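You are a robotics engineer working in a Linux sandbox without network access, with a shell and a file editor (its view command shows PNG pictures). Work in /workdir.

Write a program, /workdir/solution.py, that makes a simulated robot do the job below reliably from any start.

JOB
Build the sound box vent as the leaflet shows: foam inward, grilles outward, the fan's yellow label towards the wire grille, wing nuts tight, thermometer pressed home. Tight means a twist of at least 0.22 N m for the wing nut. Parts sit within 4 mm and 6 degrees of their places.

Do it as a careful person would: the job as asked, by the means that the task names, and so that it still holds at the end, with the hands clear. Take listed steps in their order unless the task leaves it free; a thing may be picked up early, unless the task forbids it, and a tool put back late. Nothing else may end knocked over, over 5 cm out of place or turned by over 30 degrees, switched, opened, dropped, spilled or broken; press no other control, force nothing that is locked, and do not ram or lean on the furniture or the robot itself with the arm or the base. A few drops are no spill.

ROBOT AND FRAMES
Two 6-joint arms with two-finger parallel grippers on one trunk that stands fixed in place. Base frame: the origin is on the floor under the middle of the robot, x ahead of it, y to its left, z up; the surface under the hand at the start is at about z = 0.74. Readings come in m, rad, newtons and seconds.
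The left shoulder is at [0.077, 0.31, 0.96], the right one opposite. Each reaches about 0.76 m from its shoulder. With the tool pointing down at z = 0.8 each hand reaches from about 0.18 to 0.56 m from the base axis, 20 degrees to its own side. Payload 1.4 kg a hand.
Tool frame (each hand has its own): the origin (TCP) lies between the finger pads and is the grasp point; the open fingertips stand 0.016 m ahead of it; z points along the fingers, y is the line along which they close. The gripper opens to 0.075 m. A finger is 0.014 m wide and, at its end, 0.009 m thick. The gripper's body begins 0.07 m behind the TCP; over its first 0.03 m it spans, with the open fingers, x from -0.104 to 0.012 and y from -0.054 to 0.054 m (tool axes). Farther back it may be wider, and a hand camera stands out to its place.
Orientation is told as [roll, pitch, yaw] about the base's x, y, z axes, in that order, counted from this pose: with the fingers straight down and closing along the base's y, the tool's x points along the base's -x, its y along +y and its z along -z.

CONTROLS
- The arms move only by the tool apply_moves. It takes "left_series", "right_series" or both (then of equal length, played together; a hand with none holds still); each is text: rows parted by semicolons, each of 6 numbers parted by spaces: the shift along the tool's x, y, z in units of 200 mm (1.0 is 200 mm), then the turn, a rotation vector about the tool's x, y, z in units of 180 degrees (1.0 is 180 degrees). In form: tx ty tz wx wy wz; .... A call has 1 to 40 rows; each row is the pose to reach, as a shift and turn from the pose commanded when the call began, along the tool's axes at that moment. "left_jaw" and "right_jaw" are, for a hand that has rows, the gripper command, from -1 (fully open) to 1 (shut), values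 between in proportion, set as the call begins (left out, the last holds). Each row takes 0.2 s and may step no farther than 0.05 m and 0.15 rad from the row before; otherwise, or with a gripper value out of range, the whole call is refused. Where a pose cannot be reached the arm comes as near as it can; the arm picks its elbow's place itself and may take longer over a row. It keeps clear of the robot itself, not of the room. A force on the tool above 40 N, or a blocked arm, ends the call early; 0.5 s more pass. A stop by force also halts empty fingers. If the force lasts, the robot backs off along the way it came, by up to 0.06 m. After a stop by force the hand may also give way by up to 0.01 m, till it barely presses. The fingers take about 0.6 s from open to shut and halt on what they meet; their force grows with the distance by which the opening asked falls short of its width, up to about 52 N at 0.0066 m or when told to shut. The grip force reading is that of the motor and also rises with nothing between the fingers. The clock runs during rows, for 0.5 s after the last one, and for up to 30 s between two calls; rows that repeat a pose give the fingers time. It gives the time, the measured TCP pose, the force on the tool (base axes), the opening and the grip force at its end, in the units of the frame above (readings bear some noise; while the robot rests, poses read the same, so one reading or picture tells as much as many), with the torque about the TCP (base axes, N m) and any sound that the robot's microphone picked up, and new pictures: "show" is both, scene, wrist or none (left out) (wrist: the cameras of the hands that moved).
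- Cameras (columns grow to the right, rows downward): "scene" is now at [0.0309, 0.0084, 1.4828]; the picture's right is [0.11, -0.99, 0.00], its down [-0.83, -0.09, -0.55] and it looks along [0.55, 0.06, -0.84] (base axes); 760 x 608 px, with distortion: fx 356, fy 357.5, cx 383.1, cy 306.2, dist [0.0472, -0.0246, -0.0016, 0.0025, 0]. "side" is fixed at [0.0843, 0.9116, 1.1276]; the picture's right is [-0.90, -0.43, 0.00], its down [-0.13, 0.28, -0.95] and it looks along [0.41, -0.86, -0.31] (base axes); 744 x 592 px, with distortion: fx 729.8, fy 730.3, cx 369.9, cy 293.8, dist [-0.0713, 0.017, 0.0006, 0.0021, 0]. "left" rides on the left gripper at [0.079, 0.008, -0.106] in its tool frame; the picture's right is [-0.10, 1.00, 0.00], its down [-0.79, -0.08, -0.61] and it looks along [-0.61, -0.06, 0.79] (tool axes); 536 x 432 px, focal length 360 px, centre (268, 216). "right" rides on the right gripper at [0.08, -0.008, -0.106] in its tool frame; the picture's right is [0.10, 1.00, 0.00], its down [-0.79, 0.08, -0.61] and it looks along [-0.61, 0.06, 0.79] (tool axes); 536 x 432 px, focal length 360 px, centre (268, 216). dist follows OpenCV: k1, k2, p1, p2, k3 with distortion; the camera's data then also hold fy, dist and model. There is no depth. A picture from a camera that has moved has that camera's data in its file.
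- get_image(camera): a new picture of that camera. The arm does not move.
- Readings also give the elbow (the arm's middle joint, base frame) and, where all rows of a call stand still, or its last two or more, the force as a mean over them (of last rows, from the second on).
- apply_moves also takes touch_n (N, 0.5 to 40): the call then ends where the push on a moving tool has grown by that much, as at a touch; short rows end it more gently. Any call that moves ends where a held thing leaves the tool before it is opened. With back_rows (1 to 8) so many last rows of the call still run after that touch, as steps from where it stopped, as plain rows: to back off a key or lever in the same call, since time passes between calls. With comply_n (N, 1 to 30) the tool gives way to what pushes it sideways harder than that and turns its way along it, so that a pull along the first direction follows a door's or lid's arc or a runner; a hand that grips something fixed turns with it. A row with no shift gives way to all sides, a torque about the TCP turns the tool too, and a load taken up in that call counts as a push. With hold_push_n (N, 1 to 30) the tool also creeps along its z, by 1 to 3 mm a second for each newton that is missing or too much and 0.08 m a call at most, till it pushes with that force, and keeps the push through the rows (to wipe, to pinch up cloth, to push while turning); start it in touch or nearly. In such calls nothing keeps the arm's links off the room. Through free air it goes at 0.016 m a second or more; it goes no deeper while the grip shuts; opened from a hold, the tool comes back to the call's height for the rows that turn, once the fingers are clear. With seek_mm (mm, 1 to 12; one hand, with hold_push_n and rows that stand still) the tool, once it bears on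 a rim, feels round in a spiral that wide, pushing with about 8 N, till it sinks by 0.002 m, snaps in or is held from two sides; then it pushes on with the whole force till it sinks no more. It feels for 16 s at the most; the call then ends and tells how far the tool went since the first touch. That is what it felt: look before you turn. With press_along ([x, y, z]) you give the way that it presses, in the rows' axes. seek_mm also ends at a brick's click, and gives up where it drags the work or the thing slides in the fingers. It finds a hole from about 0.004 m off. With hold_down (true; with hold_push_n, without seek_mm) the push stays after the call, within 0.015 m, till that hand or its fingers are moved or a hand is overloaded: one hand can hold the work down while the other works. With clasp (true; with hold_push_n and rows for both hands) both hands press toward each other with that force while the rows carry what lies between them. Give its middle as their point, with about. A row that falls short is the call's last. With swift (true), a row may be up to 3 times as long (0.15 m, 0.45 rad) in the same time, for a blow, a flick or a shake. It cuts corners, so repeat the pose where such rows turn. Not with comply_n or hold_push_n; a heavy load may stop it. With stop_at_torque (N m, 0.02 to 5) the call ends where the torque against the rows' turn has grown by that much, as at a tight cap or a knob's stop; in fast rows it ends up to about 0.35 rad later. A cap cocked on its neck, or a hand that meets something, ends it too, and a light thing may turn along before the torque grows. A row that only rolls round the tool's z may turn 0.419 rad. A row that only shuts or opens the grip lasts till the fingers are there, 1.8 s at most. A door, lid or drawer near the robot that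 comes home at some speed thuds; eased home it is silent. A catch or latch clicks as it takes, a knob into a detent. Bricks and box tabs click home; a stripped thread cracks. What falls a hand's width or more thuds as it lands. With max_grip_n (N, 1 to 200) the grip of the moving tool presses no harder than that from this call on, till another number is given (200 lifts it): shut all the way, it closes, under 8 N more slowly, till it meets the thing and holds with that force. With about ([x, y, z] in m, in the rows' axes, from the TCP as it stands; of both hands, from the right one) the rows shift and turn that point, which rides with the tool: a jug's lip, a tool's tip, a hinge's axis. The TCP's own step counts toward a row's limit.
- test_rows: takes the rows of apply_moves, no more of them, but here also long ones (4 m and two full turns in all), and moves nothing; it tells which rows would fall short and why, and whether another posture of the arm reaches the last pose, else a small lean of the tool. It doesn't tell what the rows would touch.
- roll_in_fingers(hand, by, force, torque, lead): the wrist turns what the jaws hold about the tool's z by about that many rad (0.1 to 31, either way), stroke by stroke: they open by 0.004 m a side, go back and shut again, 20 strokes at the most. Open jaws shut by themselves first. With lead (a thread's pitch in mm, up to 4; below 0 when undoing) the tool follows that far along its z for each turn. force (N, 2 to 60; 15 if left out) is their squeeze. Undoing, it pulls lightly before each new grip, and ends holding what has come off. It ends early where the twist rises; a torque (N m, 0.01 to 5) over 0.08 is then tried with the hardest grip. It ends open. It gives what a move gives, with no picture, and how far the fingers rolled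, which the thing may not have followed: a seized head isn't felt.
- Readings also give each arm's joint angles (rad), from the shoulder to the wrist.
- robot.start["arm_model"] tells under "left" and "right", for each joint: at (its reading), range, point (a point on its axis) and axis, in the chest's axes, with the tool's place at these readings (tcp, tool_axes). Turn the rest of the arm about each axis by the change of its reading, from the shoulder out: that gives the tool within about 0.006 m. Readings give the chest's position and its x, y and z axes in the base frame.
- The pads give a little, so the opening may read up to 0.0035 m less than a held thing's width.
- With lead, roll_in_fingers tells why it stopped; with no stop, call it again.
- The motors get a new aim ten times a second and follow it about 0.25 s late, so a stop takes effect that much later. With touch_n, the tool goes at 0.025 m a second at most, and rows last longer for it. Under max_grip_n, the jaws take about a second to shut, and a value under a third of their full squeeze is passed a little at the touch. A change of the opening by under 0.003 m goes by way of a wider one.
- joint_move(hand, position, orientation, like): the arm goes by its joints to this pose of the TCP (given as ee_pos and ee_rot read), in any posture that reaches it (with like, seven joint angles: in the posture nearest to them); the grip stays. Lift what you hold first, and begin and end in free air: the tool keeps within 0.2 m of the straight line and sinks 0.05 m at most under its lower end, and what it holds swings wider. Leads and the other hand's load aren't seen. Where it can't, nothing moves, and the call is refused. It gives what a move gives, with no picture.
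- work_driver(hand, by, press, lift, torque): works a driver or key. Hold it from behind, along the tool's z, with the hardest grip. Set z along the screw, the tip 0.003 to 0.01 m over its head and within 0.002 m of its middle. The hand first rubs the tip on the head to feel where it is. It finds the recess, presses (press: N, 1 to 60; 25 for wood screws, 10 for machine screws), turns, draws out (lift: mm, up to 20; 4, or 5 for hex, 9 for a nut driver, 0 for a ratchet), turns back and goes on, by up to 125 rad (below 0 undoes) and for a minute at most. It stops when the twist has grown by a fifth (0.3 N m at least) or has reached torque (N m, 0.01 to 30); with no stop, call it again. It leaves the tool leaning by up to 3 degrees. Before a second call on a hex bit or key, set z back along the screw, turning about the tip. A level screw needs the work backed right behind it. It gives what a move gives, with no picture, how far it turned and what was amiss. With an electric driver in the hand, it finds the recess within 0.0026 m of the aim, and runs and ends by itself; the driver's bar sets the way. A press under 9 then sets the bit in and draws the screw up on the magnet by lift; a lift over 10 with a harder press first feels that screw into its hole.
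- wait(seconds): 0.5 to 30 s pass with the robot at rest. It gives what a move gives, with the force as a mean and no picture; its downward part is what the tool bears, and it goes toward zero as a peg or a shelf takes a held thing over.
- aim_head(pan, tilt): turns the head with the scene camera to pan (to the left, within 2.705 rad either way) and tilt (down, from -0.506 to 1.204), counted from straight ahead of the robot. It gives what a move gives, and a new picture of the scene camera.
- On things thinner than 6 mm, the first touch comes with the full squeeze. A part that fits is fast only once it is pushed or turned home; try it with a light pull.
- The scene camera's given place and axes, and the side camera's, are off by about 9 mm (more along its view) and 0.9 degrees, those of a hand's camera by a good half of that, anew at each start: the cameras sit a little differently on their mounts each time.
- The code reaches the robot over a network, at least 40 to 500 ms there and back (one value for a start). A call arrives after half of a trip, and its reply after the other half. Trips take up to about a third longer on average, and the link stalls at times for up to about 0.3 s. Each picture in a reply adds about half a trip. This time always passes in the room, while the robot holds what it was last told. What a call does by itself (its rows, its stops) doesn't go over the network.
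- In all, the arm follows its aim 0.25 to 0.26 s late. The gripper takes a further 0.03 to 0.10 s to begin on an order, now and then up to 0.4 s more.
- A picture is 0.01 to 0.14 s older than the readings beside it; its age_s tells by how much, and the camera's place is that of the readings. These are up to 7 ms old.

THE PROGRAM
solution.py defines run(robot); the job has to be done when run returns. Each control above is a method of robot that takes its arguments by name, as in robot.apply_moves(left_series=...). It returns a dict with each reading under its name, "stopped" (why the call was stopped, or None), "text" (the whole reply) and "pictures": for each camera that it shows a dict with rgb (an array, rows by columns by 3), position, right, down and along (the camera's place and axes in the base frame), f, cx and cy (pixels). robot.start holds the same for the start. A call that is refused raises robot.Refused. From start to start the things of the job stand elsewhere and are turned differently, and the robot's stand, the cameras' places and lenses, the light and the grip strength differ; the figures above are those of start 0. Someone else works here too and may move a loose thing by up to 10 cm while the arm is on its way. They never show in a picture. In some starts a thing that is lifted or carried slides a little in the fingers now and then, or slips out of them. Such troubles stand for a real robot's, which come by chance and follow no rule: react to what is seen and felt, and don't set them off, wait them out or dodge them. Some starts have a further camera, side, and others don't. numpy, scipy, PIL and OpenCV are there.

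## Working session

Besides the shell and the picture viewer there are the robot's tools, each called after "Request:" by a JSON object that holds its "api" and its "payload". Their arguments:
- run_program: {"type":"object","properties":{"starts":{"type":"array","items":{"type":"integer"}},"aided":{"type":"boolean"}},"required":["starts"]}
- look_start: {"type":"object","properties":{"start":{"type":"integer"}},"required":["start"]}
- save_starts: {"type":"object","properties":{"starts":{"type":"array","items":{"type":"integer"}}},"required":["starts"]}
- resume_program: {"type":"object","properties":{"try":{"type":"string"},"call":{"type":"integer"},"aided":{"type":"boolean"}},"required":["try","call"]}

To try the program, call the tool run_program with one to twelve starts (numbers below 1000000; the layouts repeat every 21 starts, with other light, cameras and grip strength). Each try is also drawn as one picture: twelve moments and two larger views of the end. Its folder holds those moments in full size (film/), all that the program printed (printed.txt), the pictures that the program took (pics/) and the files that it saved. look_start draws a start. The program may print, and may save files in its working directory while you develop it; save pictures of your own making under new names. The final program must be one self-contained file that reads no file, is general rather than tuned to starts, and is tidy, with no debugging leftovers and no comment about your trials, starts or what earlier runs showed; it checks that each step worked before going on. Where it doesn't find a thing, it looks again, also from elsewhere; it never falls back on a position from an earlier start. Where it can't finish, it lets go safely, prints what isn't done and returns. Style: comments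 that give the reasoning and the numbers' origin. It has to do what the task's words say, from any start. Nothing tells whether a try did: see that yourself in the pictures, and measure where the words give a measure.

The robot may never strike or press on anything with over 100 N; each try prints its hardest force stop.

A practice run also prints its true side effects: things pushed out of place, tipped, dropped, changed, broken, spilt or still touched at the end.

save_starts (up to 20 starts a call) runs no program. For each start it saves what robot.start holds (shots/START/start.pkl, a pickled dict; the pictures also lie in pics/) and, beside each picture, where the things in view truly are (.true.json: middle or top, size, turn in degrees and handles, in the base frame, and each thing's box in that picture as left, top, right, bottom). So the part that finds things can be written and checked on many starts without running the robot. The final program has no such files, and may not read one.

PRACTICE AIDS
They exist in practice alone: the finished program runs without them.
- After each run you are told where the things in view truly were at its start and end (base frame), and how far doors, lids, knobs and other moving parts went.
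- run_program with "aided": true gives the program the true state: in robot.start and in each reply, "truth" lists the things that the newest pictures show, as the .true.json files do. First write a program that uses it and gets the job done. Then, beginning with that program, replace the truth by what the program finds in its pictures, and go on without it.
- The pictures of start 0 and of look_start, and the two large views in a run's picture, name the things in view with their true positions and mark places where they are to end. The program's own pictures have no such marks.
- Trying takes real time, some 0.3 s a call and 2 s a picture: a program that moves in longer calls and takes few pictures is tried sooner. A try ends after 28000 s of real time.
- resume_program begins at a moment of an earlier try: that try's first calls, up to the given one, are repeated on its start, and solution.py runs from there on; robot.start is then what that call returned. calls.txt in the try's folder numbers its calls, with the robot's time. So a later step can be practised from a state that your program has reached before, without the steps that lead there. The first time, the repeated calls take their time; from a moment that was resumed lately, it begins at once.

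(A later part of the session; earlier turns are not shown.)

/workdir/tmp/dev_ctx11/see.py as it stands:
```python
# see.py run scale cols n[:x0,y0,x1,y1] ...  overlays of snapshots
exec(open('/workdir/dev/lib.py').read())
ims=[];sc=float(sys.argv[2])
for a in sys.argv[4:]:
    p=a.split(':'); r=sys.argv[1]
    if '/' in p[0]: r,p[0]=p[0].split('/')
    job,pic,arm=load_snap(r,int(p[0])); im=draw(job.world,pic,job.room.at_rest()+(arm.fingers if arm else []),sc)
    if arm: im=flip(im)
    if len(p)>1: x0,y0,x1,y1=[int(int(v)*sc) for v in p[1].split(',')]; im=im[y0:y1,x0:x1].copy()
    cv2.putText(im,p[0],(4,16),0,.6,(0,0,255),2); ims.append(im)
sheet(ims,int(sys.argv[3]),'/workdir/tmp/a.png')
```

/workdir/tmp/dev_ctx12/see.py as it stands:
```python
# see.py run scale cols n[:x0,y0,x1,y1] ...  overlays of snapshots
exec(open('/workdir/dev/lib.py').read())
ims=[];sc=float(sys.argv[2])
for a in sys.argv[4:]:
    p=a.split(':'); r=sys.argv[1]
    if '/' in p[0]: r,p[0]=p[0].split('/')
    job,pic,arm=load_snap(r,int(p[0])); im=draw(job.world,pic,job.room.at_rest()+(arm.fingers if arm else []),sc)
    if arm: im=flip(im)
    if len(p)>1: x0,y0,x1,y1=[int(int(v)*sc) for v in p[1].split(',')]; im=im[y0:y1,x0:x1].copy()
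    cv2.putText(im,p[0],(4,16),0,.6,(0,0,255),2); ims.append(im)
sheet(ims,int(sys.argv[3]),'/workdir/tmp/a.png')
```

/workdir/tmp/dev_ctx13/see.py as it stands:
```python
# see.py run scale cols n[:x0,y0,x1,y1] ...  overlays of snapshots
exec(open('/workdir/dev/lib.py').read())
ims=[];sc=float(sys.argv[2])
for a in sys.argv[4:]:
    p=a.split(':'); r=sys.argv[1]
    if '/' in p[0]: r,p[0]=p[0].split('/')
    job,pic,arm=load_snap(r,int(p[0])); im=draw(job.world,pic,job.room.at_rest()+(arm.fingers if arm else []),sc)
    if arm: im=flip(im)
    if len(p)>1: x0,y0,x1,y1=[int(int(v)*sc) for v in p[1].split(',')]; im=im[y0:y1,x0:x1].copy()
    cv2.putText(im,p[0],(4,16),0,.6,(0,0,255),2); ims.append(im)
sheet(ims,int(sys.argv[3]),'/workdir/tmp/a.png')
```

```bash
cd /workdir; sed -n '438,618p' runs/034_start248/out.txt | grep -vE "  @|twist [1-9] " | cut -c1-170
```

```text
== step 17 (<function Winder.run_down at 0x7f0310a3d940> 0) call 452 cpu 227.24 t 1113.70
  plan nut ((right [2.0 0.0 18.6] [0.0 0.0 -1.0] floor291,-148,128)) 3.26 2 0
   glance right 0.55 0.61 [-1.0 -0.4 -0.6] [-0.0 -0.2 0.3]
   confirm nut 1 0.64 1404.39 0.88 [-0.0 -0.3 0.0] [0.0 0.0 0.0]
   width 0.0134 0.014 grip off [0.4 -0.0 0.8] [0.1 -0.1 -0.0]
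   glance right 0.58 0.69 [0.7 -0.2 0.0] [0.4 0.3 -0.3]
   confirm nut 1 0.80 1992.66 0.95 [0.6 -0.0 0.8] [-0.0 0.6 -0.2]
   aim [0.6 0.4 -1.1] [0.1 0.0 -0.0]
   down 7.99 [0.1 -1.3 8.0] [-0.2 -0.1 -0.2] [-1.0 1.7 8.3]
   down 1.18 [-0.8 -2.4 1.2] [-0.8 -0.1 0.9] [-1.1 -1.9 2.9]
   down 0.91 [-0.7 -2.9 0.9] [-0.9 -0.0 0.9] [-0.7 -0.7 5.6]
   twist 0 180.00 178.67 1160.80 [-0.7 -0.3 -0.2] 0 [1.1 0.7 -0.3] [7.0 1.0 8.0] 13.40
   twist 10 0 2.65 1239.20 [0.1 0.3 -0.0] 0 [2.6 0.9 0.2] [-6.0 -2.0 -4.0] 55.60
   twist 10 180.00 178.04 1244.00 [-0.4 0.0 -1.3] 0 [2.5 0.2 -0.6] [2.0 8.0 3.0] 12.70
   glance right 0.57 0.75 [2.5 -1.8 -0.1] [0.5 0.1 -0.0]
   wings 2.10 (0.70 1334.98 1506.66) (2.10 0.32 -0.32) [-0.4 -0.1 0.8] [0.2 0.1 25.1]
== step 18 (<function Winder.run_down at 0x7f0310a3d940> 1) call 503 cpu 233.64 t 1248.00
  plan nut ((right [2.0 0.0 18.6] [0.0 0.0 -1.0] floor437,-151,108)) 3.58 2 0
   glance right 0.47 0.77 [0.5 1.7 -0.7] [-0.1 -0.1 -0.2]
   confirm nut 1 0.62 1402.80 0.86 [-0.3 -0.1 0.0] [0.0 0.0 -0.1]
   width 0.0135 0.014 grip off [0.1 0.9 0.4] [0.2 0.1 0.1]
   glance right 0.45 0.74 [-0.4 -1.6 1.6] [0.1 0.2 0.4]
   confirm nut 1 0.72 1974.60 0.92 [0.4 0.0 0.5] [-0.0 0.2 -0.0]
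   aim [1.6 2.1 2.5] [0.3 -0.1 -0.2]
   aim [-0.0 0.2 -0.8] [0.0 -0.1 -0.0]
   down 7.13 [-0.6 -0.9 7.1] [-0.3 0.1 0.1] [1.9 1.3 7.7]
   down 7.18 [-2.6 -1.2 7.2] [-1.3 -0.3 -0.1] [-2.7 -1.9 2.7]
   glance right 0.44 0.73 [0.6 2.3 0.4] [-0.7 -0.1 -0.0]
   confirm nut 1 0.73 1976.91 0.93 [-0.1 -0.0 0.1] [-0.0 0.2 0.1]
   aim [1.8 0.2 1.2] [0.4 -0.2 0.2]
   aim [-0.0 -0.4 -0.0] [0.1 0.0 -0.0]
   down 1.65 [-0.1 0.2 1.7] [0.2 0.0 0.1] [-0.2 0.5 0.4]
   down -0.33 [-0.4 0.2 -0.3] [0.2 0.2 0.0] [2.0 0.8 6.5]
   twist 0 180.00 177.82 1302.60 [0.5 -1.2 0.0] 0 [3.3 0.8 0.4] [-8.0 8.0 7.0] 13.50
   twist 10 0 1.22 1381.00 [-1.3 -0.7 -0.4] 0 [3.4 1.3 -0.5] [0.0 2.0 3.0] 56.60
   twist 10 180.00 177.93 1385.80 [0.3 -2.5 -1.6] 0 [2.4 0.2 0.1] [7.0 -15.0 3.0] 12.60
   glance right 0.62 0.73 [1.2 -2.4 0.5] [0.4 0.1 0.5]
   wings 2.07 (0.64 1699.57 1536.03) (2.07 0.19 -0.26) [0.0 -0.1 0.6] [0.2 0.5 24.0]
== step 19 (<function Winder.run_down at 0x7f0310a3d940> 2) call 562 cpu 241.84 t 1390.00
  plan nut ((right [2.0 0.0 18.6] [0.0 0.0 -1.0] table345,-100,20) (left [-2.0 0.0 18.6] [0.0 0.0 -1.0] floor304,130,-133)) 8.71 4 0
   glance right 0.47 0.76 [2.8 0.6 -0.3] [-0.2 -0.1 0.4]
   confirm nut 1 0.67 1375.29 0.87 [-0.3 -0.2 0.0] [0.0 0.0 -0.1]
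   width 0.0134 0.014 grip off [1.6 0.1 0.5] [-0.0 0.3 -0.0]
   glance right 0.46 0.70 [-1.9 0.3 1.3] [0.1 -0.1 0.2]
   confirm nut 1 0.68 1940.37 0.88 [0.4 -0.0 0.3] [-0.0 -0.1 0.0]
   down -0.32 [1.1 0.5 -0.3] [0.1 -0.3 -0.0] [1.3 0.6 5.4]
   glance right 0.51 0.76 [2.5 0.1 -0.1] [0.2 0.8 0.1]
   confirm nut 1 0.57 1375.21 0.89 [-2.0 0.9 0.1] [-0.0 -0.0 -0.0]
   lies [-1.0 1.6 0.1] [-0.0 -0.0 -0.0]
  plan nut ((left [-2.0 0.0 18.6] [0.0 0.0 -1.0] floor303,130,-133)) 3.34 2 0
   glance left 0.42 0.69 [-0.9 0.1 5.8] [0.5 0.4 0.6]
   confirm nut 1 0.62 1510.24 0.88 [0.6 0.1 0.0] [0.0 -0.0 0.2]
   width 0.0133 0.014 grip off [-0.2 0.0 1.1] [-0.0 -0.1 -0.1]
   glance left 0.48 0.81 [1.5 -2.7 0.5] [0.4 0.0 0.1]
   confirm nut 1 0.75 1947.89 0.92 [-0.5 0.0 0.6] [0.0 0.2 0.6]
   aim [-0.2 -0.5 -1.4] [-0.2 0.2 0.1]
   down 1.26 [0.2 1.3 1.3] [0.2 0.1 -0.2] [0.4 -0.5 1.1]
   down -0.30 [-0.4 1.8 -0.3] [0.1 0.1 -0.1] [1.7 -0.1 8.3]
   twist 0 180.00 177.73 1469.80 [0.1 -1.8 2.1] 0 [1.9 -0.9 1.3] [2.0 2.0 9.0] 13.30
   twist 10 0 2.60 1547.90 [-0.4 0.3 -0.4] 0 [1.5 -1.0 0.4] [-2.0 1.0 0.0] 56.00
   twist 10 180.00 178.54 1553.10 [1.1 -1.1 0.0] 0 [2.5 -1.8 0.6] [13.0 -11.0 9.0] 12.60
   glance left 0.47 0.72 [0.5 -3.2 1.4] [0.5 -0.1 -0.1]
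   wings 1.61 (0.59 1081.29 1516.98) (1.61 0.78 -0.07) [0.4 0.4 -0.4] [0.1 -0.0 23.0]
== step 20 (<function Winder.run_down at 0x7f0310a3d940> 3) call 628 cpu 256.07 t 1557.10
  plan nut ((right [2.0 0.0 18.6] [0.0 0.0 -1.0] table320,25,140) (left [-2.0 0.0 18.6] [0.0 0.0 -1.0] floor447,123,-113)) 8.76 4 0
   glance right 0.51 0.93 [1.9 -1.8 -1.5] [-0.2 -0.1 0.4]
   confirm nut 1 0.66 1405.45 0.88 [-0.1 -0.1 0.0] [0.0 0.0 -0.2]
   width 0.0134 0.014 grip off [-0.6 -0.3 -0.2] [0.0 -0.3 0.0]
   glance right 0.53 0.70 [-0.9 0.9 1.5] [0.1 0.4 -0.1]
   confirm nut 1 0.66 1969.77 0.85 [0.9 0.0 0.7] [0.0 0.2 0.2]
   down 1.10 [1.4 1.1 1.1] [-0.0 0.3 0.3] [-0.3 0.8 6.5]
   glance right 0.52 0.79 [-0.4 2.6 0.3] [-0.8 0.5 -0.1]
   confirm nut 1 0.64 1407.08 0.87 [1.2 2.7 0.0] [0.0 0.0 0.5]
   lies [2.9 2.9 0.0] [0.0 0.0 0.5]
  plan nut ((left [-2.0 0.0 18.6] [0.0 0.0 -1.0] floor447,123,-113)) 3.33 2 0
   glance left 0.44 0.65 [0.3 0.5 1.5] [-0.3 0.1 0.3]
   confirm nut 1 0.65 1351.50 0.89 [1.7 -1.2 0.1] [-0.0 -0.0 -0.1]
   width 0.0133 0.014 grip off [-0.6 -0.7 0.0] [0.0 -0.3 -0.1]
   glance left 0.46 0.85 [1.8 -0.2 -2.0] [0.5 0.4 0.1]
   confirm nut 1 0.67 1917.94 0.82 [-1.0 0.1 0.7] [-0.0 0.2 0.2]
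   aim [0.9 -0.1 0.9] [0.2 0.0 -0.2]
   down 2.43 [1.0 1.0 2.4] [0.2 0.1 -0.3] [0.2 0.1 0.6]
   down 0.66 [0.4 1.9 0.7] [0.3 0.0 -0.3] [0.2 0.7 6.8]
   twist 0 180.00 178.81 1638.00 [0.1 -0.7 3.0] 0 [2.1 -2.0 1.2] [-8.0 -25.0 5.0] 13.30
   twist 10 0 1.22 1716.90 [-1.1 0.2 -1.1] 0 [3.4 -1.3 -0.3] [-3.0 0.0 0.0] 55.40
   regrip 19.90
   twist 10 0 -0.04156 1719.90 [-0.7 0.6 -0.7] 1.50 [-0.6 0.1 -2.0] [4.0 -4.0 2.0] 55.80
   twist 10 180.00 177.76 1724.70 [0.2 1.2 0.7] 1.50 [2.4 -1.6 -0.5] [-2.0 -24.0 4.0] 12.50
   glance left 0.39 0.67 [0.4 -2.0 3.3] [0.8 0.1 0.0]
   wings 2.00 (0.65 1532.46 1566.32) (2.00 -0.30 -0.67) [0.8 -0.3 -1.0] [0.0 -0.4 23.2]
```

```bash
cd /workdir; export OMP_NUM_THREADS=1 OPENBLAS_NUM_THREADS=1; python dev/see.py 034_start248 1 3 189 194 204 2>&1 | tail -3; sed -n '/^def fit/,/^def backdrop/p' dev/k1.py
```

```text
def fit(world, picture, things, least=0.0, spacing=7, tries=48):
    """Match the things' edges to the picture and update the belief. Returns the share of the outline
    that was found; if that is under `least`, the belief stays as it was."""
    before = [node.T for node in world.nodes]
    values, vectors = np.linalg.eigh(world.cov)
    L = vectors[:, values > 1e-14] * np.sqrt(values[values > 1e-14])
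    state, share = np.zeros(L.shape[1]), 0.0
    for stage in range(3):
        s = world.outline(picture, things, spacing)
        if s["length"].sum() < 30:
            share = 0.0
            break
        # Only the few directions that this picture depends on are searched.
        U, gains, V = np.linalg.svd(world.slopes(picture, s) @ L, full_matrices=False)
        V = V[gains > 0.05 * math.sqrt(len(U)) / 4]
        A = U[:, :len(V)] * gains[:len(V)]
        z0 = V @ state
        sigma = np.sqrt((A ** 2).sum(1).mean())
        reach = int(np.clip(2.5 * sigma + 4, 6, 45 if stage == 0 else 10 if stage == 1 else 6))
        places, strength = edge_peaks(picture, s, reach)
        places = places + (A @ z0)[:, None]
        # Points of one edge share their errors (0.5 px of blur, 0.25 mm of shape), so long edges count less.
        run = np.bincount(s["edge"], s["length"])[s["edge"]]
        noise = 0.5 ** 2 + (0.25 * MM * picture.f[0] / s["depth"]) ** 2
        worth = s["plain"] * s["length"] / np.sqrt(12 * np.maximum(run, 12))
        if stage == 0:
            z = world.random.normal(size=(tries, len(V))) * np.linspace(0, 1.4, tries)[:, None]
            wide = np.geomspace(np.clip(sigma / 2, 1.5, 9), 1.2, 12)
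        else:
            z, wide = z0[None], np.geomspace(2.5 if stage == 1 else 1.3, 1.0, 6)
        z, found, trust = settle(A, places, strength, worth / noise, z, wide)
        best = np.argmax(np.log(found + 0.12) @ worth - 0.5 * (z ** 2).sum(1))
        change = V.T @ z[best] - state
        world.shift(L @ change)
        state += change
        share = np.average(found[best], weights=s["plain"] * s["length"]) * (state @ state < 25 + 2 * len(V))
        world.last = dict(s, found=found[best], off=np.take_along_axis(places - (A @ z[best])[:, None], np.argmax(strength * np.exp(-0.5 * ((places - (A @ z[best])[:, None]) / 1.5) ** 2), 1)[:, None], 1)[:, 0], z=z[best])  # DEV
    if share <= least:
        for node, T in zip(world.nodes, before):
            node.T = T
        return share
    B = L @ V.T
    world.cov -= B @ (np.eye(len(V)) - np.linalg.inv((A.T * trust[best]) @ A + np.eye(len(V)))) @ B.T
    return share


def backdrop(world, picture, thing, poses):
```

View /workdir/tmp/a.png

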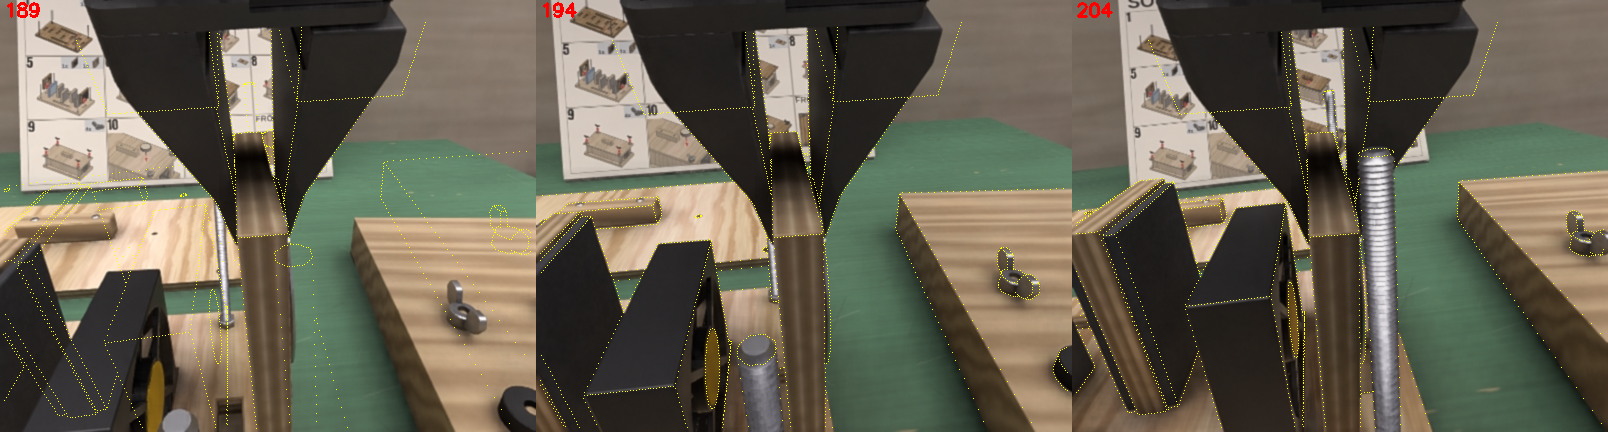

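```bash
cd /workdir; ls; wc -l dev/k*.py dev/xlog.py; cat mk.sh; cat dev/xlog.py
```

```text
dev
mk.sh
mockall.sh
pics
runs
shots
solution.py
start0
tmp
   140 dev/k0.py
   519 dev/k1.py
    61 dev/k2.py
   307 dev/k3.py
   278 dev/k4.py
   266 dev/k5.py
   702 dev/k6.py
   326 dev/k7.py
    78 dev/xlog.py
  2677 total
#!/bin/bash
cd /workdir; cat dev/k[0-9].py dev/xlog.py > solution.py
echo "MODE = ${1:-'full'}" >> solution.py
python -c "import ast;ast.parse(open('solution.py').read())"


# ---- development only ----
import pickle, time, traceback, io, zlib, types, os
np.set_printoptions(suppress=True, linewidth=250, precision=2)
def _f(x):
    if isinstance(x, (float, np.floating)): return '%.4g' % x if abs(x) < .1 else '%.2f' % x
    if isinstance(x, np.ndarray): return '[' + ' '.join('%.1f' % v for v in x.ravel()) + ']'
    if isinstance(x, (tuple, list)): return '(' + ' '.join(map(_f, x)) + ')'
    return str(x)
def say(*a):
    with open('out.txt', 'a') as f: print(*map(_f, a), file=f)
class Logged:
    def __init__(s, robot, n=0):
        s.r = robot; s.start = robot.start; s.Refused = robot.Refused; s.n = n; s.cap = 1e9; s.truth = {}; s.log = []; s.note(robot.start)
    def note(s, o):
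        s.t = o.get('t', getattr(s, '__dict__').get('t', 0))
        if 'truth' in o and o.get('pictures'): s.truth = o['truth']
    def __getattr__(s, name):
        def f(**k):
            if s.t > s.cap: raise RuntimeError('step takes too long')
            s.n += 1; o = getattr(s.r, name)(**k); s.note(o)
            s.log.append((s.n, name, k, {a: b for a, b in o.items() if a != 'pictures'}))
            if o.get('pictures'): s.pic = o['pictures']
            for key in o:
                if 'reach' in key or 'sound' in key or 'heard' in key or key == 'stopped' and o[key]: say('   !!', s.n, key, str(o[key])[:150])
            return o
        return f
_known = lambda: {**{'shape ' + k: v for k, v in SHAPES.items()}, **{k: v for k, v in globals().items() if isinstance(v, type) and v.__module__ == Rig.__module__}}
def dumps(job):
    ids = {id(v): k for k, v in _known().items()}; ids[id(job.rig.robot)] = 'robot'
    class P(pickle.Pickler):
        def persistent_id(s, o): return ids.get(id(o))
    b = io.BytesIO(); P(b).dump(job); return zlib.compress(b.getvalue(), 1)
def loads(b, robot=None):
    known = _known(); known['robot'] = robot or 'robot'
    class U(pickle.Unpickler):
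        def persistent_load(s, k): return known[k]
    return U(io.BytesIO(zlib.decompress(b))).load()
def snap(job, picture, thing=None):
    R = job.rig.robot; cam = [k for k, a in job.arms.items() if a.camera is picture.camera] or ['scene']
    open('snap_%03d.pkl' % R.n, 'wb').write(pickle.dumps((cam[0], {k: cv2.imencode('.png', v)[1] if k == 'rgb' else v for k, v in R.pic[cam[0]].items()}, dumps(job))))
    say('      @%d' % R.n) if thing is None else None
NAMES = dict(floor='vent floor', lid='vent lid', baffle='foam baffle', fan='cooling fan', filter='blue dust filter', louvre='louvre panel', grille='wire grille panel', wall='side wall', buffer='rubber buffer', nut='wing nut', thermometer='thermometer')
def tell(job, thing):
    tr = [t for t in job.rig.robot.truth if NAMES[thing.name] in t['name']]
    if tr:
        c = carry(thing.pose, thing.shape.centre); t = min(tr, key=lambda t: np.linalg.norm(t['centre'] - c))
        say('   truth', thing.name, np.array(t['centre']) * 1e3, t['yaw'], t['tilt'], 'belief off', (c - t['centre']) * 1e3)
STEP_CAP = 420
def wanted(job, k):
    if MODE == 'full': return True
    if k in (3, 4, 5):
        bs = [b for b in job.room.things['baffle'] if b not in job.seated]
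        if any(b.pose[2, 2] < .5 or middle(b)[0] > .74 for b in bs): return True
    if k == 6 and job.room.things['fan'][0].pose[2, 2] < .5: return True
    return k in MODE
def run(robot):
    fails = 0
    R = Logged(robot); job = Job(R)
    try:
        S = job.steps()
        for k in (range(len(S)) if MODE == 'full' else sorted(range(len(S)), key=lambda k: MODE.index(k) if k in MODE and k > 12 else k - 100)):
            step = S[k][1]
            if k and not wanted(job, k): continue
            say('== step', k, getattr(step, 'args', ''), 'call', R.n, 'cpu', time.process_time(), 't', R.t)
            R.cap = min(R.t + (STEP_CAP * (1 + (k == 27)) if MODE == "full" else 270), 3200)
            try: step()
            except Exception as e:
                say('FAILED', k, traceback.format_exc()[-700:]); fails += 1
                if fails >= 3 or MODE != "full" or k in (0, 1, 2, 10, 11, 12): break
                R.cap = R.t + 100; job.give_up()
        R.cap = 1e9; job.give_up()
        say('== end call', R.n, 't', R.t)
    except Exception:
        say(traceback.format_exc())
    finally:
        pickle.dump(R.log, open('log.pkl', 'wb'))
```

```bash
cd /workdir; cat dev/k7.py
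```

```text
PITCH = 0.001
# The job asks for 0.22 N m; the reading holds up to 0.1 N m of the wrist's own friction, and some noise.
# A buffer that is turned along adds about as much again.
TIGHT, BUFFER_DRAG = 0.4, 0.1
# A nut slides 7.5 mm on to its stud before the thread takes, and meets its buffer a little over 12 half turns later.
NUT_START, FREE_HALF_TURNS = STUD_TOP - 7.5, 11


class Winder:
    """A hand that turns one nut clockwise by its hub, in half turns, since the wings repeat so and the wrist has little more."""

    def __init__(self, nut, seat):
        self.nut, self.seat, self.half_turns, self.angle = nut, seat, 0, 0.0

    def note(self, sigma):
        """Tell the belief how far down its stud the nut has come, and how it is turned."""
        sunk = (self.half_turns + self.angle / math.pi) * PITCH / 2
        self.nut.put(self.seat.parent, self.seat.T @ flat_pose(0, 0, -sunk, -self.angle), sigma)

    def begin(self, arm):
        """Start from where the hand has the nut. Of the arm's errors only the joints' offsets tell in a turn; the rest drop out."""
        ways = grips("nut").pose
        grip = ways[np.abs(ways - inv(self.nut.pose) @ arm.pose).sum((1, 2)).argmin()]
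        self.arm, self.offsets, self.axis = arm, arm.offsets, inv(arm.pose) @ pose(self.nut.pose[:3, 3])
        self.centred = pose(inv(grip)[:3, 3], self.axis[:3, :3])
        self.start = fk(arm.name, arm.q + self.offsets) @ self.axis @ flat_pose(0, 0, self.half_turns * PITCH / 2, self.angle)
        self.note(SEATED)
        # How much higher than planned the hand is to close, and how far it sags below its aim.
        arm.held, self.higher, self.sag = None, 0.0, 0.0

    def turn_to(self, angle, step, pause=0, **options):
        """After a pause of so many rows, turn the hand in rows of that step, as deep as the thread leads.
        Returns the torque at rest, or None if the turn was stopped."""
        arm, angles = self.arm, np.linspace(self.angle, angle, 1 + max(1, math.ceil(abs(angle - self.angle) / step - 1e-6)))[1:]
        level = self.higher - (self.half_turns + 0.5) * PITCH / 2
        path = ik(arm.name, self.start @ flat_pose(0, 0, level + self.sag, -angles) @ inv(self.axis), self.offsets)[0]
        # The wrist follows about half a row later than the rest of the arm.
        path[:-1, 3:] += 0.5 * np.diff(path[:, 3:], axis=0)
        reply = arm.follow([arm.q] * pause + list(path), learn=False, swift=step > 0.15, **options)
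        at = inv(self.start) @ fk(arm.name, arm.q + self.offsets) @ self.axis
        reached = (1 - yaw_of(at)) % (2 * math.pi) - 1
        say("   twist", self.half_turns, angle / DEG, reached / DEG, reply["t"], (at[:3, 3] - level * Z) * 1e3, self.higher * 1e3, arm.force, np.array(reply[arm.name + "_wrist_torque"]) * 100, arm.width * 1e3)
        self.angle = reached if reply["stopped"] else angle
        if arm.jaw:
            self.sag = np.clip(self.sag + 0.7 * (level - at[2, 3]), -0.003, 0.005)
        elif not 0.008 < arm.width < 0.023:
            raise Trouble("the fingers have lost the nut")
        return None if reply["stopped"] else reply[arm.name + "_wrist_torque"][2]

    def regrip(self):
        """Go back round the wings with open fingers, and take the hub anew, in the middle of the pads."""
        arm, self.axis = self.arm, self.centred
        self.half_turns += 1
        for _ in range(3):
            self.turn_to(0, 0.35, 2, jaw=0.056)
            arm.set_jaw(0)
            if 0.011 < arm.width < 0.017:
                return
            # Fingers that stand wider than the hub have caught the buffer below it; narrower, they are too high.
            say("   regrip", arm.width * 1e3)
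            self.higher = np.clip(self.higher + 0.0015 * np.sign(arm.width - 0.014), -0.003, 0.003)
        if not 0.008 < arm.width < 0.023:
            raise Trouble("the fingers do not find the nut")

    def advance(self, by, step, **options):
        if self.angle > math.pi - 0.01:
            self.regrip()
        return self.turn_to(min(self.angle + by, math.pi), step, **options)

    def run_down(self):
        while self.half_turns + self.angle / math.pi < FREE_HALF_TURNS - 0.01:
            # A stop may come of a mere jolt; the torque at rest tells.
            if self.advance(math.pi, 0.29, stop_at_torque=0.3) is None and (self.advance(2 * DEG, 0.07) or 0) > 0.2:
                return

    def tighten(self):
        # A stop comes 0.3 s late and the wrist gives 0.18 N m a degree, so the hand turns slowly; since the
        # torque reads true only at rest, it goes on in small steps from the first sign of resistance.
        fine, limit = 1, self.half_turns + 14
        while self.half_turns < limit:
            torque = self.advance(2 * DEG, 0.07) if fine else self.advance(60 * DEG, 0.03, stop_at_torque=0.2)
            if fine and torque is not None and torque > TIGHT + BUFFER_DRAG * (self.arm.width > 0.017):
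                say("   tight", self.half_turns, self.angle / DEG, torque)
                return
            fine = 8 if torque is None or torque > 0.2 else max(fine - 1, 0)
        raise Trouble("the nut does not get tight")


class Job(Hands):
    def survey(self):
        for name, arm in self.arms.items():
            raised = up(max(0, 0.97 - arm.pose[2, 3])) @ arm.pose
            arm.follow([ik(name, raised)[0], ik(name, park_pose(name))[0]], jaw=OPENING)
        self.rig.call("aim_head", pan=0.0, tilt=0.95)
        self.room.survey(self.rig.picture("scene"))
        self.floor, self.lid, self.seated, self.winders = self.room.things["floor"][0], self.room.things["lid"][0], {}, {}

    def calibrate(self):
        for name in ("right", "left"):
            arm = self.arms[name]
            for point, far in ((self.floor.pose[:3, 3], 0.34), (self.room.things["tray" if name == "right" else "rack"][0].pose[:3, 3], 0.3)):
                self.view(arm, point, far)
                self.glance(arm)
        self.room.place_table()

    def draw_near(self):
        """The lid can come no nearer than the floor lets it, and an upright hand can turn a nut only within 0.46 m of its arm's root."""
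        def farthest(T):
            studs = carry(T, np.insert(np.array(STUDS) * MM, 2, 0, axis=1))
            return np.min([np.linalg.norm((studs - arm_root(hand))[..., :2], axis=-1) for hand in SIDE], 0).max(-1)

        def price(T):
            return 40 * T[:, 0, 3] + 150 * np.maximum(farthest(T) - 0.445, 0) + 5 * np.abs(T[:, 0, 0]) + 10 * np.abs(T[:, 1, 3] - y)

        for attempt in range(4):
            with contextlib.suppress(Trouble):
                if attempt:
                    self.locate(self.floor)
                x, y = self.floor.pose[:2, 3]
                if x + 0.16 * abs(self.floor.pose[0, 0]) > 0.39 or farthest(self.floor.pose) > 0.46:
                    self.drag(self.floor, np.arange(min(x, 0.36), x + 0.001, 0.005), y + np.arange(-5, 6) * 0.01, np.arange(81, 100, 3) * DEG, price)
                return
            self.recover()
        self.locate(self.floor)

    def seats(self, kind, k, both=False):
        x, y, yaw = SEATS[kind][k]
        return [Seat(self.floor, place(x, y, yaw + a), TAB * MM, -0.0065 * (kind == "wall")) for a in ((0, 180) if both else (0,))]

    def panel(self, thing, seats):
        self.bring(thing, seats)
        self.seated[thing] = seats

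    def inner(self, kind, k):
        """Of several alike, the nearest goes first, which clears the way to the farther ones."""
        waiting = [thing for thing in self.room.things[kind] if thing not in self.seated]
        thing = min(waiting, key=lambda thing: (thing.parent is None, middle(thing)[0]))
        self.panel(thing, self.seats(kind, k, kind in ("baffle", "filter")))

    def inspect(self):
        """A panel that was nudged may stay leaning in its slot, by 12 degrees. Look at each, and seat such a one anew."""
        waiting = list(self.seated)
        for look in range(6):
            if not waiting:
                return
            point = np.mean([middle(thing) for thing in waiting[:None if look < 2 else 1]], 0)
            arm = self.arms["left" if (point[1] > 0) == (look % 2 == 0) else "right"]
            self.view(arm, point, 0.3, variety=0.1 * look)
            picture = self.glance(arm)
            for thing in list(waiting):
                saved, seat, shares = self.world.save(), thing.pose, []
                for sigma in (SEATED, spread(1, 2, 7, 2)):
                    self.world.restore(saved)
                    thing.loosen(sigma)
                    shares.append(fit(self.world, picture, [thing], tries=100))
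                say("   inspect", thing.name, shares, gap(seat, thing.pose)[:3] * 1e3, gap(seat, thing.pose)[3:] / DEG)
                if shares[1] > max(shares[0] + 0.15, 0.45) and not sits(thing, seat, spread(3.5, 3, 4.5, 5)):
                    self.bring(thing, self.seated[thing])
                    break
                self.world.restore(saved)
                if shares[0] > 0.4:
                    waiting.remove(thing)

    def wall(self, k):
        self.inspect()
        near = min(self.seats("wall", 0) + self.seats("wall", 1), key=lambda seat: seat.pose[0, 3] * (1 - 2 * k))
        self.panel(self.room.things["wall"][k], [near])

    def close_lid(self):
        self.inspect()
        seat = Seat(self.floor, place(0, 0, 0, TALL), (STUD_TOP - TALL) * MM)
        raked = True
        for attempt in range(8):
            with contextlib.suppress(Trouble):
                if not self.lid.sure:
                    self.locate(self.lid)
                # At full stretch a hand aims badly, so the lid is first drawn near, and a strained grip is taken only in the end.
                arm, grip, _ = Planner(self.room, self.lid).leg([seat], self.rests(self.lid)) or [None] * 3
                say("   elbow", arm and arm.solve(skewed(self.lid, self.lid.pose @ grip.pose, grip.skew))[0][2] / DEG)
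                if arm and arm.solve(skewed(self.lid, self.lid.pose @ grip.pose, grip.skew))[0][2] > (42 - 3 * attempt) * DEG:
                    break
                (x, y), self.lid.sure, raked = self.lid.pose[:2, 3], False, not raked
                if raked or not self.drag(self.lid, np.arange(0.48, x - 0.01, 0.005), y + np.arange(-4, 5) * 0.01, [yaw_of(self.floor.pose)],
                                          lambda T: 40 * T[:, 0, 3] - 10 * np.abs(T[:, 1, 3]), 6):
                    raked = True
                    self.rake(self.lid)
            self.recover()
        self.bring(self.lid, [seat])

    def studs(self, kind, height, twist=0.0):
        """Seats on each stud that waits for such a part, with the part's foot that high above the floor."""
        def bears(part, at):
            return any(thing.parent is self.floor and np.allclose(thing.T[:2, 3] / MM, at, atol=20) for thing in self.room.things[part])

        return [Seat(self.floor, place(*at, yaw, height), (STUD_TOP - height) * MM, twist=twist)
                for at in STUDS if not bears(kind, at) and (kind == "buffer" or bears("buffer", at))
                for yaw in range(0, 360, 20 if twist else 360)]

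    def buffer(self, k):
        self.bring(self.room.things["buffer"][k], self.studs("buffer", TALL + LID))

    def screw(self, work, k):
        """Work on a nut, which is first brought to a stud if it is not on one."""
        nut = self.room.things["nut"][k]
        for _ in range(3):
            if nut not in self.winders:
                self.winders[nut] = Winder(nut, self.bring(nut, self.studs("nut", NUT_START, -math.pi), self.lower))
            if self.wind(self.winders[nut], work):
                return
            del self.winders[nut]
            nut.hang(None, np.zeros(6))
            nut.sure = False
        raise Trouble("a wing nut does not stay on its stud")

    def wind(self, winder, work):
        """Take a nut on its stud, work on it and let go; after trouble, look at it and begin anew. False if it is not there."""
        for attempt in range(5):
            try:
                arm = next((arm for arm in self.arms.values() if arm.held), None)
                if not arm:
                    arm, grip, _ = Planner(self.room, winder.nut, variety=attempt).leg([winder.seat]) or [None] * 3
                    if not arm:
                        raise Trouble("no hand can turn the nut")
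                    self.take(arm, winder.nut, grip)
                winder.begin(arm)
                work(winder)
                arm.relax()
                arm.set_jaw(0.056)
                arm.lift(0.035)
                self.floor.loosen(spread(2, 0, 0, 1), True)
                if self.read_wings(arm, winder):
                    return True
            except Trouble as trouble:
                say("  TROUBLE", trouble, self.rig.robot.n)
                self.floor.loosen(spread(4, 0, 0, 1.5), True)
                self.recover()
            if not self.find_wings(winder):
                return False
        raise Trouble("a wing nut cannot be turned")

    def find_wings(self, winder):
        for look in range(4):
            with contextlib.suppress(Trouble):
                if look == 2:
                    self.review()
                winder.note(SEATED)
                arm = self.arms["left" if middle(winder.nut)[1] > 0 else "right"]
                self.view(arm, middle(winder.nut), 0.18, variety=0.1)
                if self.read_wings(arm, winder):
                    return True
        return False

    def read_wings(self, arm, winder):
        """See whether a nut is on its stud, and how it is turned: the hub slips in the pads until the wings bear on them."""
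        nut, done = winder.nut, winder.half_turns * math.pi + winder.angle
        winder.note(SEATED)
        picture, T = self.glance(arm, nut), nut.pose
        merit = hunt(self.world, picture, nut, T @ flat_pose(0, 0, 0, np.arange(-15, 15) * 6 * DEG), spread(1, 2, 0.5, 4))
        say("   wings", merit, *self.world.note, gap(T, nut.pose)[:3] * 1e3, gap(T, nut.pose)[3:] / DEG)
        snap(self, picture, nut)  # DEV
        there = merit > 0.4 and sits(nut, T, spread(4, 8, 15, 1))
        if there:
            # A half turn that is all but done counts as done, so that the next grip has the whole range before it.
            turns, angle = divmod(done - wrap(yaw_of(inv(T) @ nut.pose), math.pi) + 0.15, math.pi)
            winder.half_turns, winder.angle = int(turns), angle - 0.15
        winder.note(SEATED)
        tell(self, nut)  # DEV
        tell(self, self.lid)  # DEV
        return there

    def thermometer(self):
        """Stand its stem in the lid's hole, as deep as the grip allows, and push it home with the fingertips."""
        thing, home = self.room.things["thermometer"][0], place(*PROBE_HOLE, 0, LID)
        self.bring(thing, [Seat(self.lid, place(*PROBE_HOLE, yaw, LID + out), (30 - out) * MM, cost=out / 10)
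                           for out in (8, 18) for yaw in range(0, 360, 30)])
        thing.loosen(spread(0, 5, 0, 0))
        tips = self.lid.pose @ home @ up(0.0098) @ np.array([tip_pinch(heading(a), tilt) for a in range(0, 360, 20) for tilt in (0, 12, 24)])
        for push in (0.015, 0.028, 0.04):
            options = [(strain(np.minimum(*arm.solve(up(np.array([[-push], [0.04]])) @ tips)[1])) - 3 * tips[:, 2, 2] * -1, arm) for arm in self.arms.values()]
            cost, arm = min(options, key=lambda option: option[0].min())
            grip = inv(self.lid.pose) @ tips[cost.argmin()]
            arm.jaw = 0.002
            self.travel(arm, up(0.04) @ self.lid.pose @ grip)
            self.glance(arm, thing)
            arm.home_in(up(0.025) @ self.lid.pose @ grip, 0.002, tries=2)
            arm.glide(up(-push) @ self.lid.pose @ grip, step=0.005, learn=False)
            say("   pushed", gap(self.lid.pose @ grip, arm.pose)[:3] * 1e3, arm.force)
            arm.relax()
            arm.lift(0.04)
            thing.put(self.lid, home, spread(0.5, 4, 1, 0))
            self.view(arm, middle(thing), 0.2, [1, 0, -0.7])
            self.sight(arm, thing)
            say("   lies", thing.T[:3, 3] * 1e3)
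            if thing.T[2, 3] - home[2, 3] < 0.0025:
                return
        raise Trouble("the thermometer does not go home")

    def steps(self):
        """The leaflet's steps in their order, as (what it brings about, what to call)."""
        def each(name, step, order):
            return [(f"{name} {n + 1} of {len(order)}", functools.partial(step, k)) for n, k in enumerate(order)]

        return [("parts found", self.survey), ("cameras matched", self.calibrate), ("floor set ready", self.draw_near),
                *each("baffle", functools.partial(self.inner, "baffle"), (2, 1, 0)),
                *[(kind, functools.partial(self.inner, kind, 0)) for kind in ("fan", "filter", "louvre", "grille")],
                *each("side wall", self.wall, (0, 1)), ("lid", self.close_lid), *each("buffer", self.buffer, range(4)),
                # The studs stand outside the walls, so one tight nut alone would lever the lid up: all four go on loosely first.
                *each("wing nut started", functools.partial(self.screw, Winder.run_down), range(4)),
                *each("wing nut tight", functools.partial(self.screw, Winder.tighten), (3, 2, 1, 0, 3, 2)),
                ("thermometer", self.thermometer)]


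def run(robot):
    job = Job(robot)
    steps = job.steps()
    try:
        while steps:
            steps[0][1]()
            steps.pop(0)
        print("The vent is built.")
    except (Trouble, robot.Refused) as trouble:
        print(f"Stopped: {trouble}. Not done: {', '.join(name for name, _ in steps)}.")
    finally:
        job.give_up()
```

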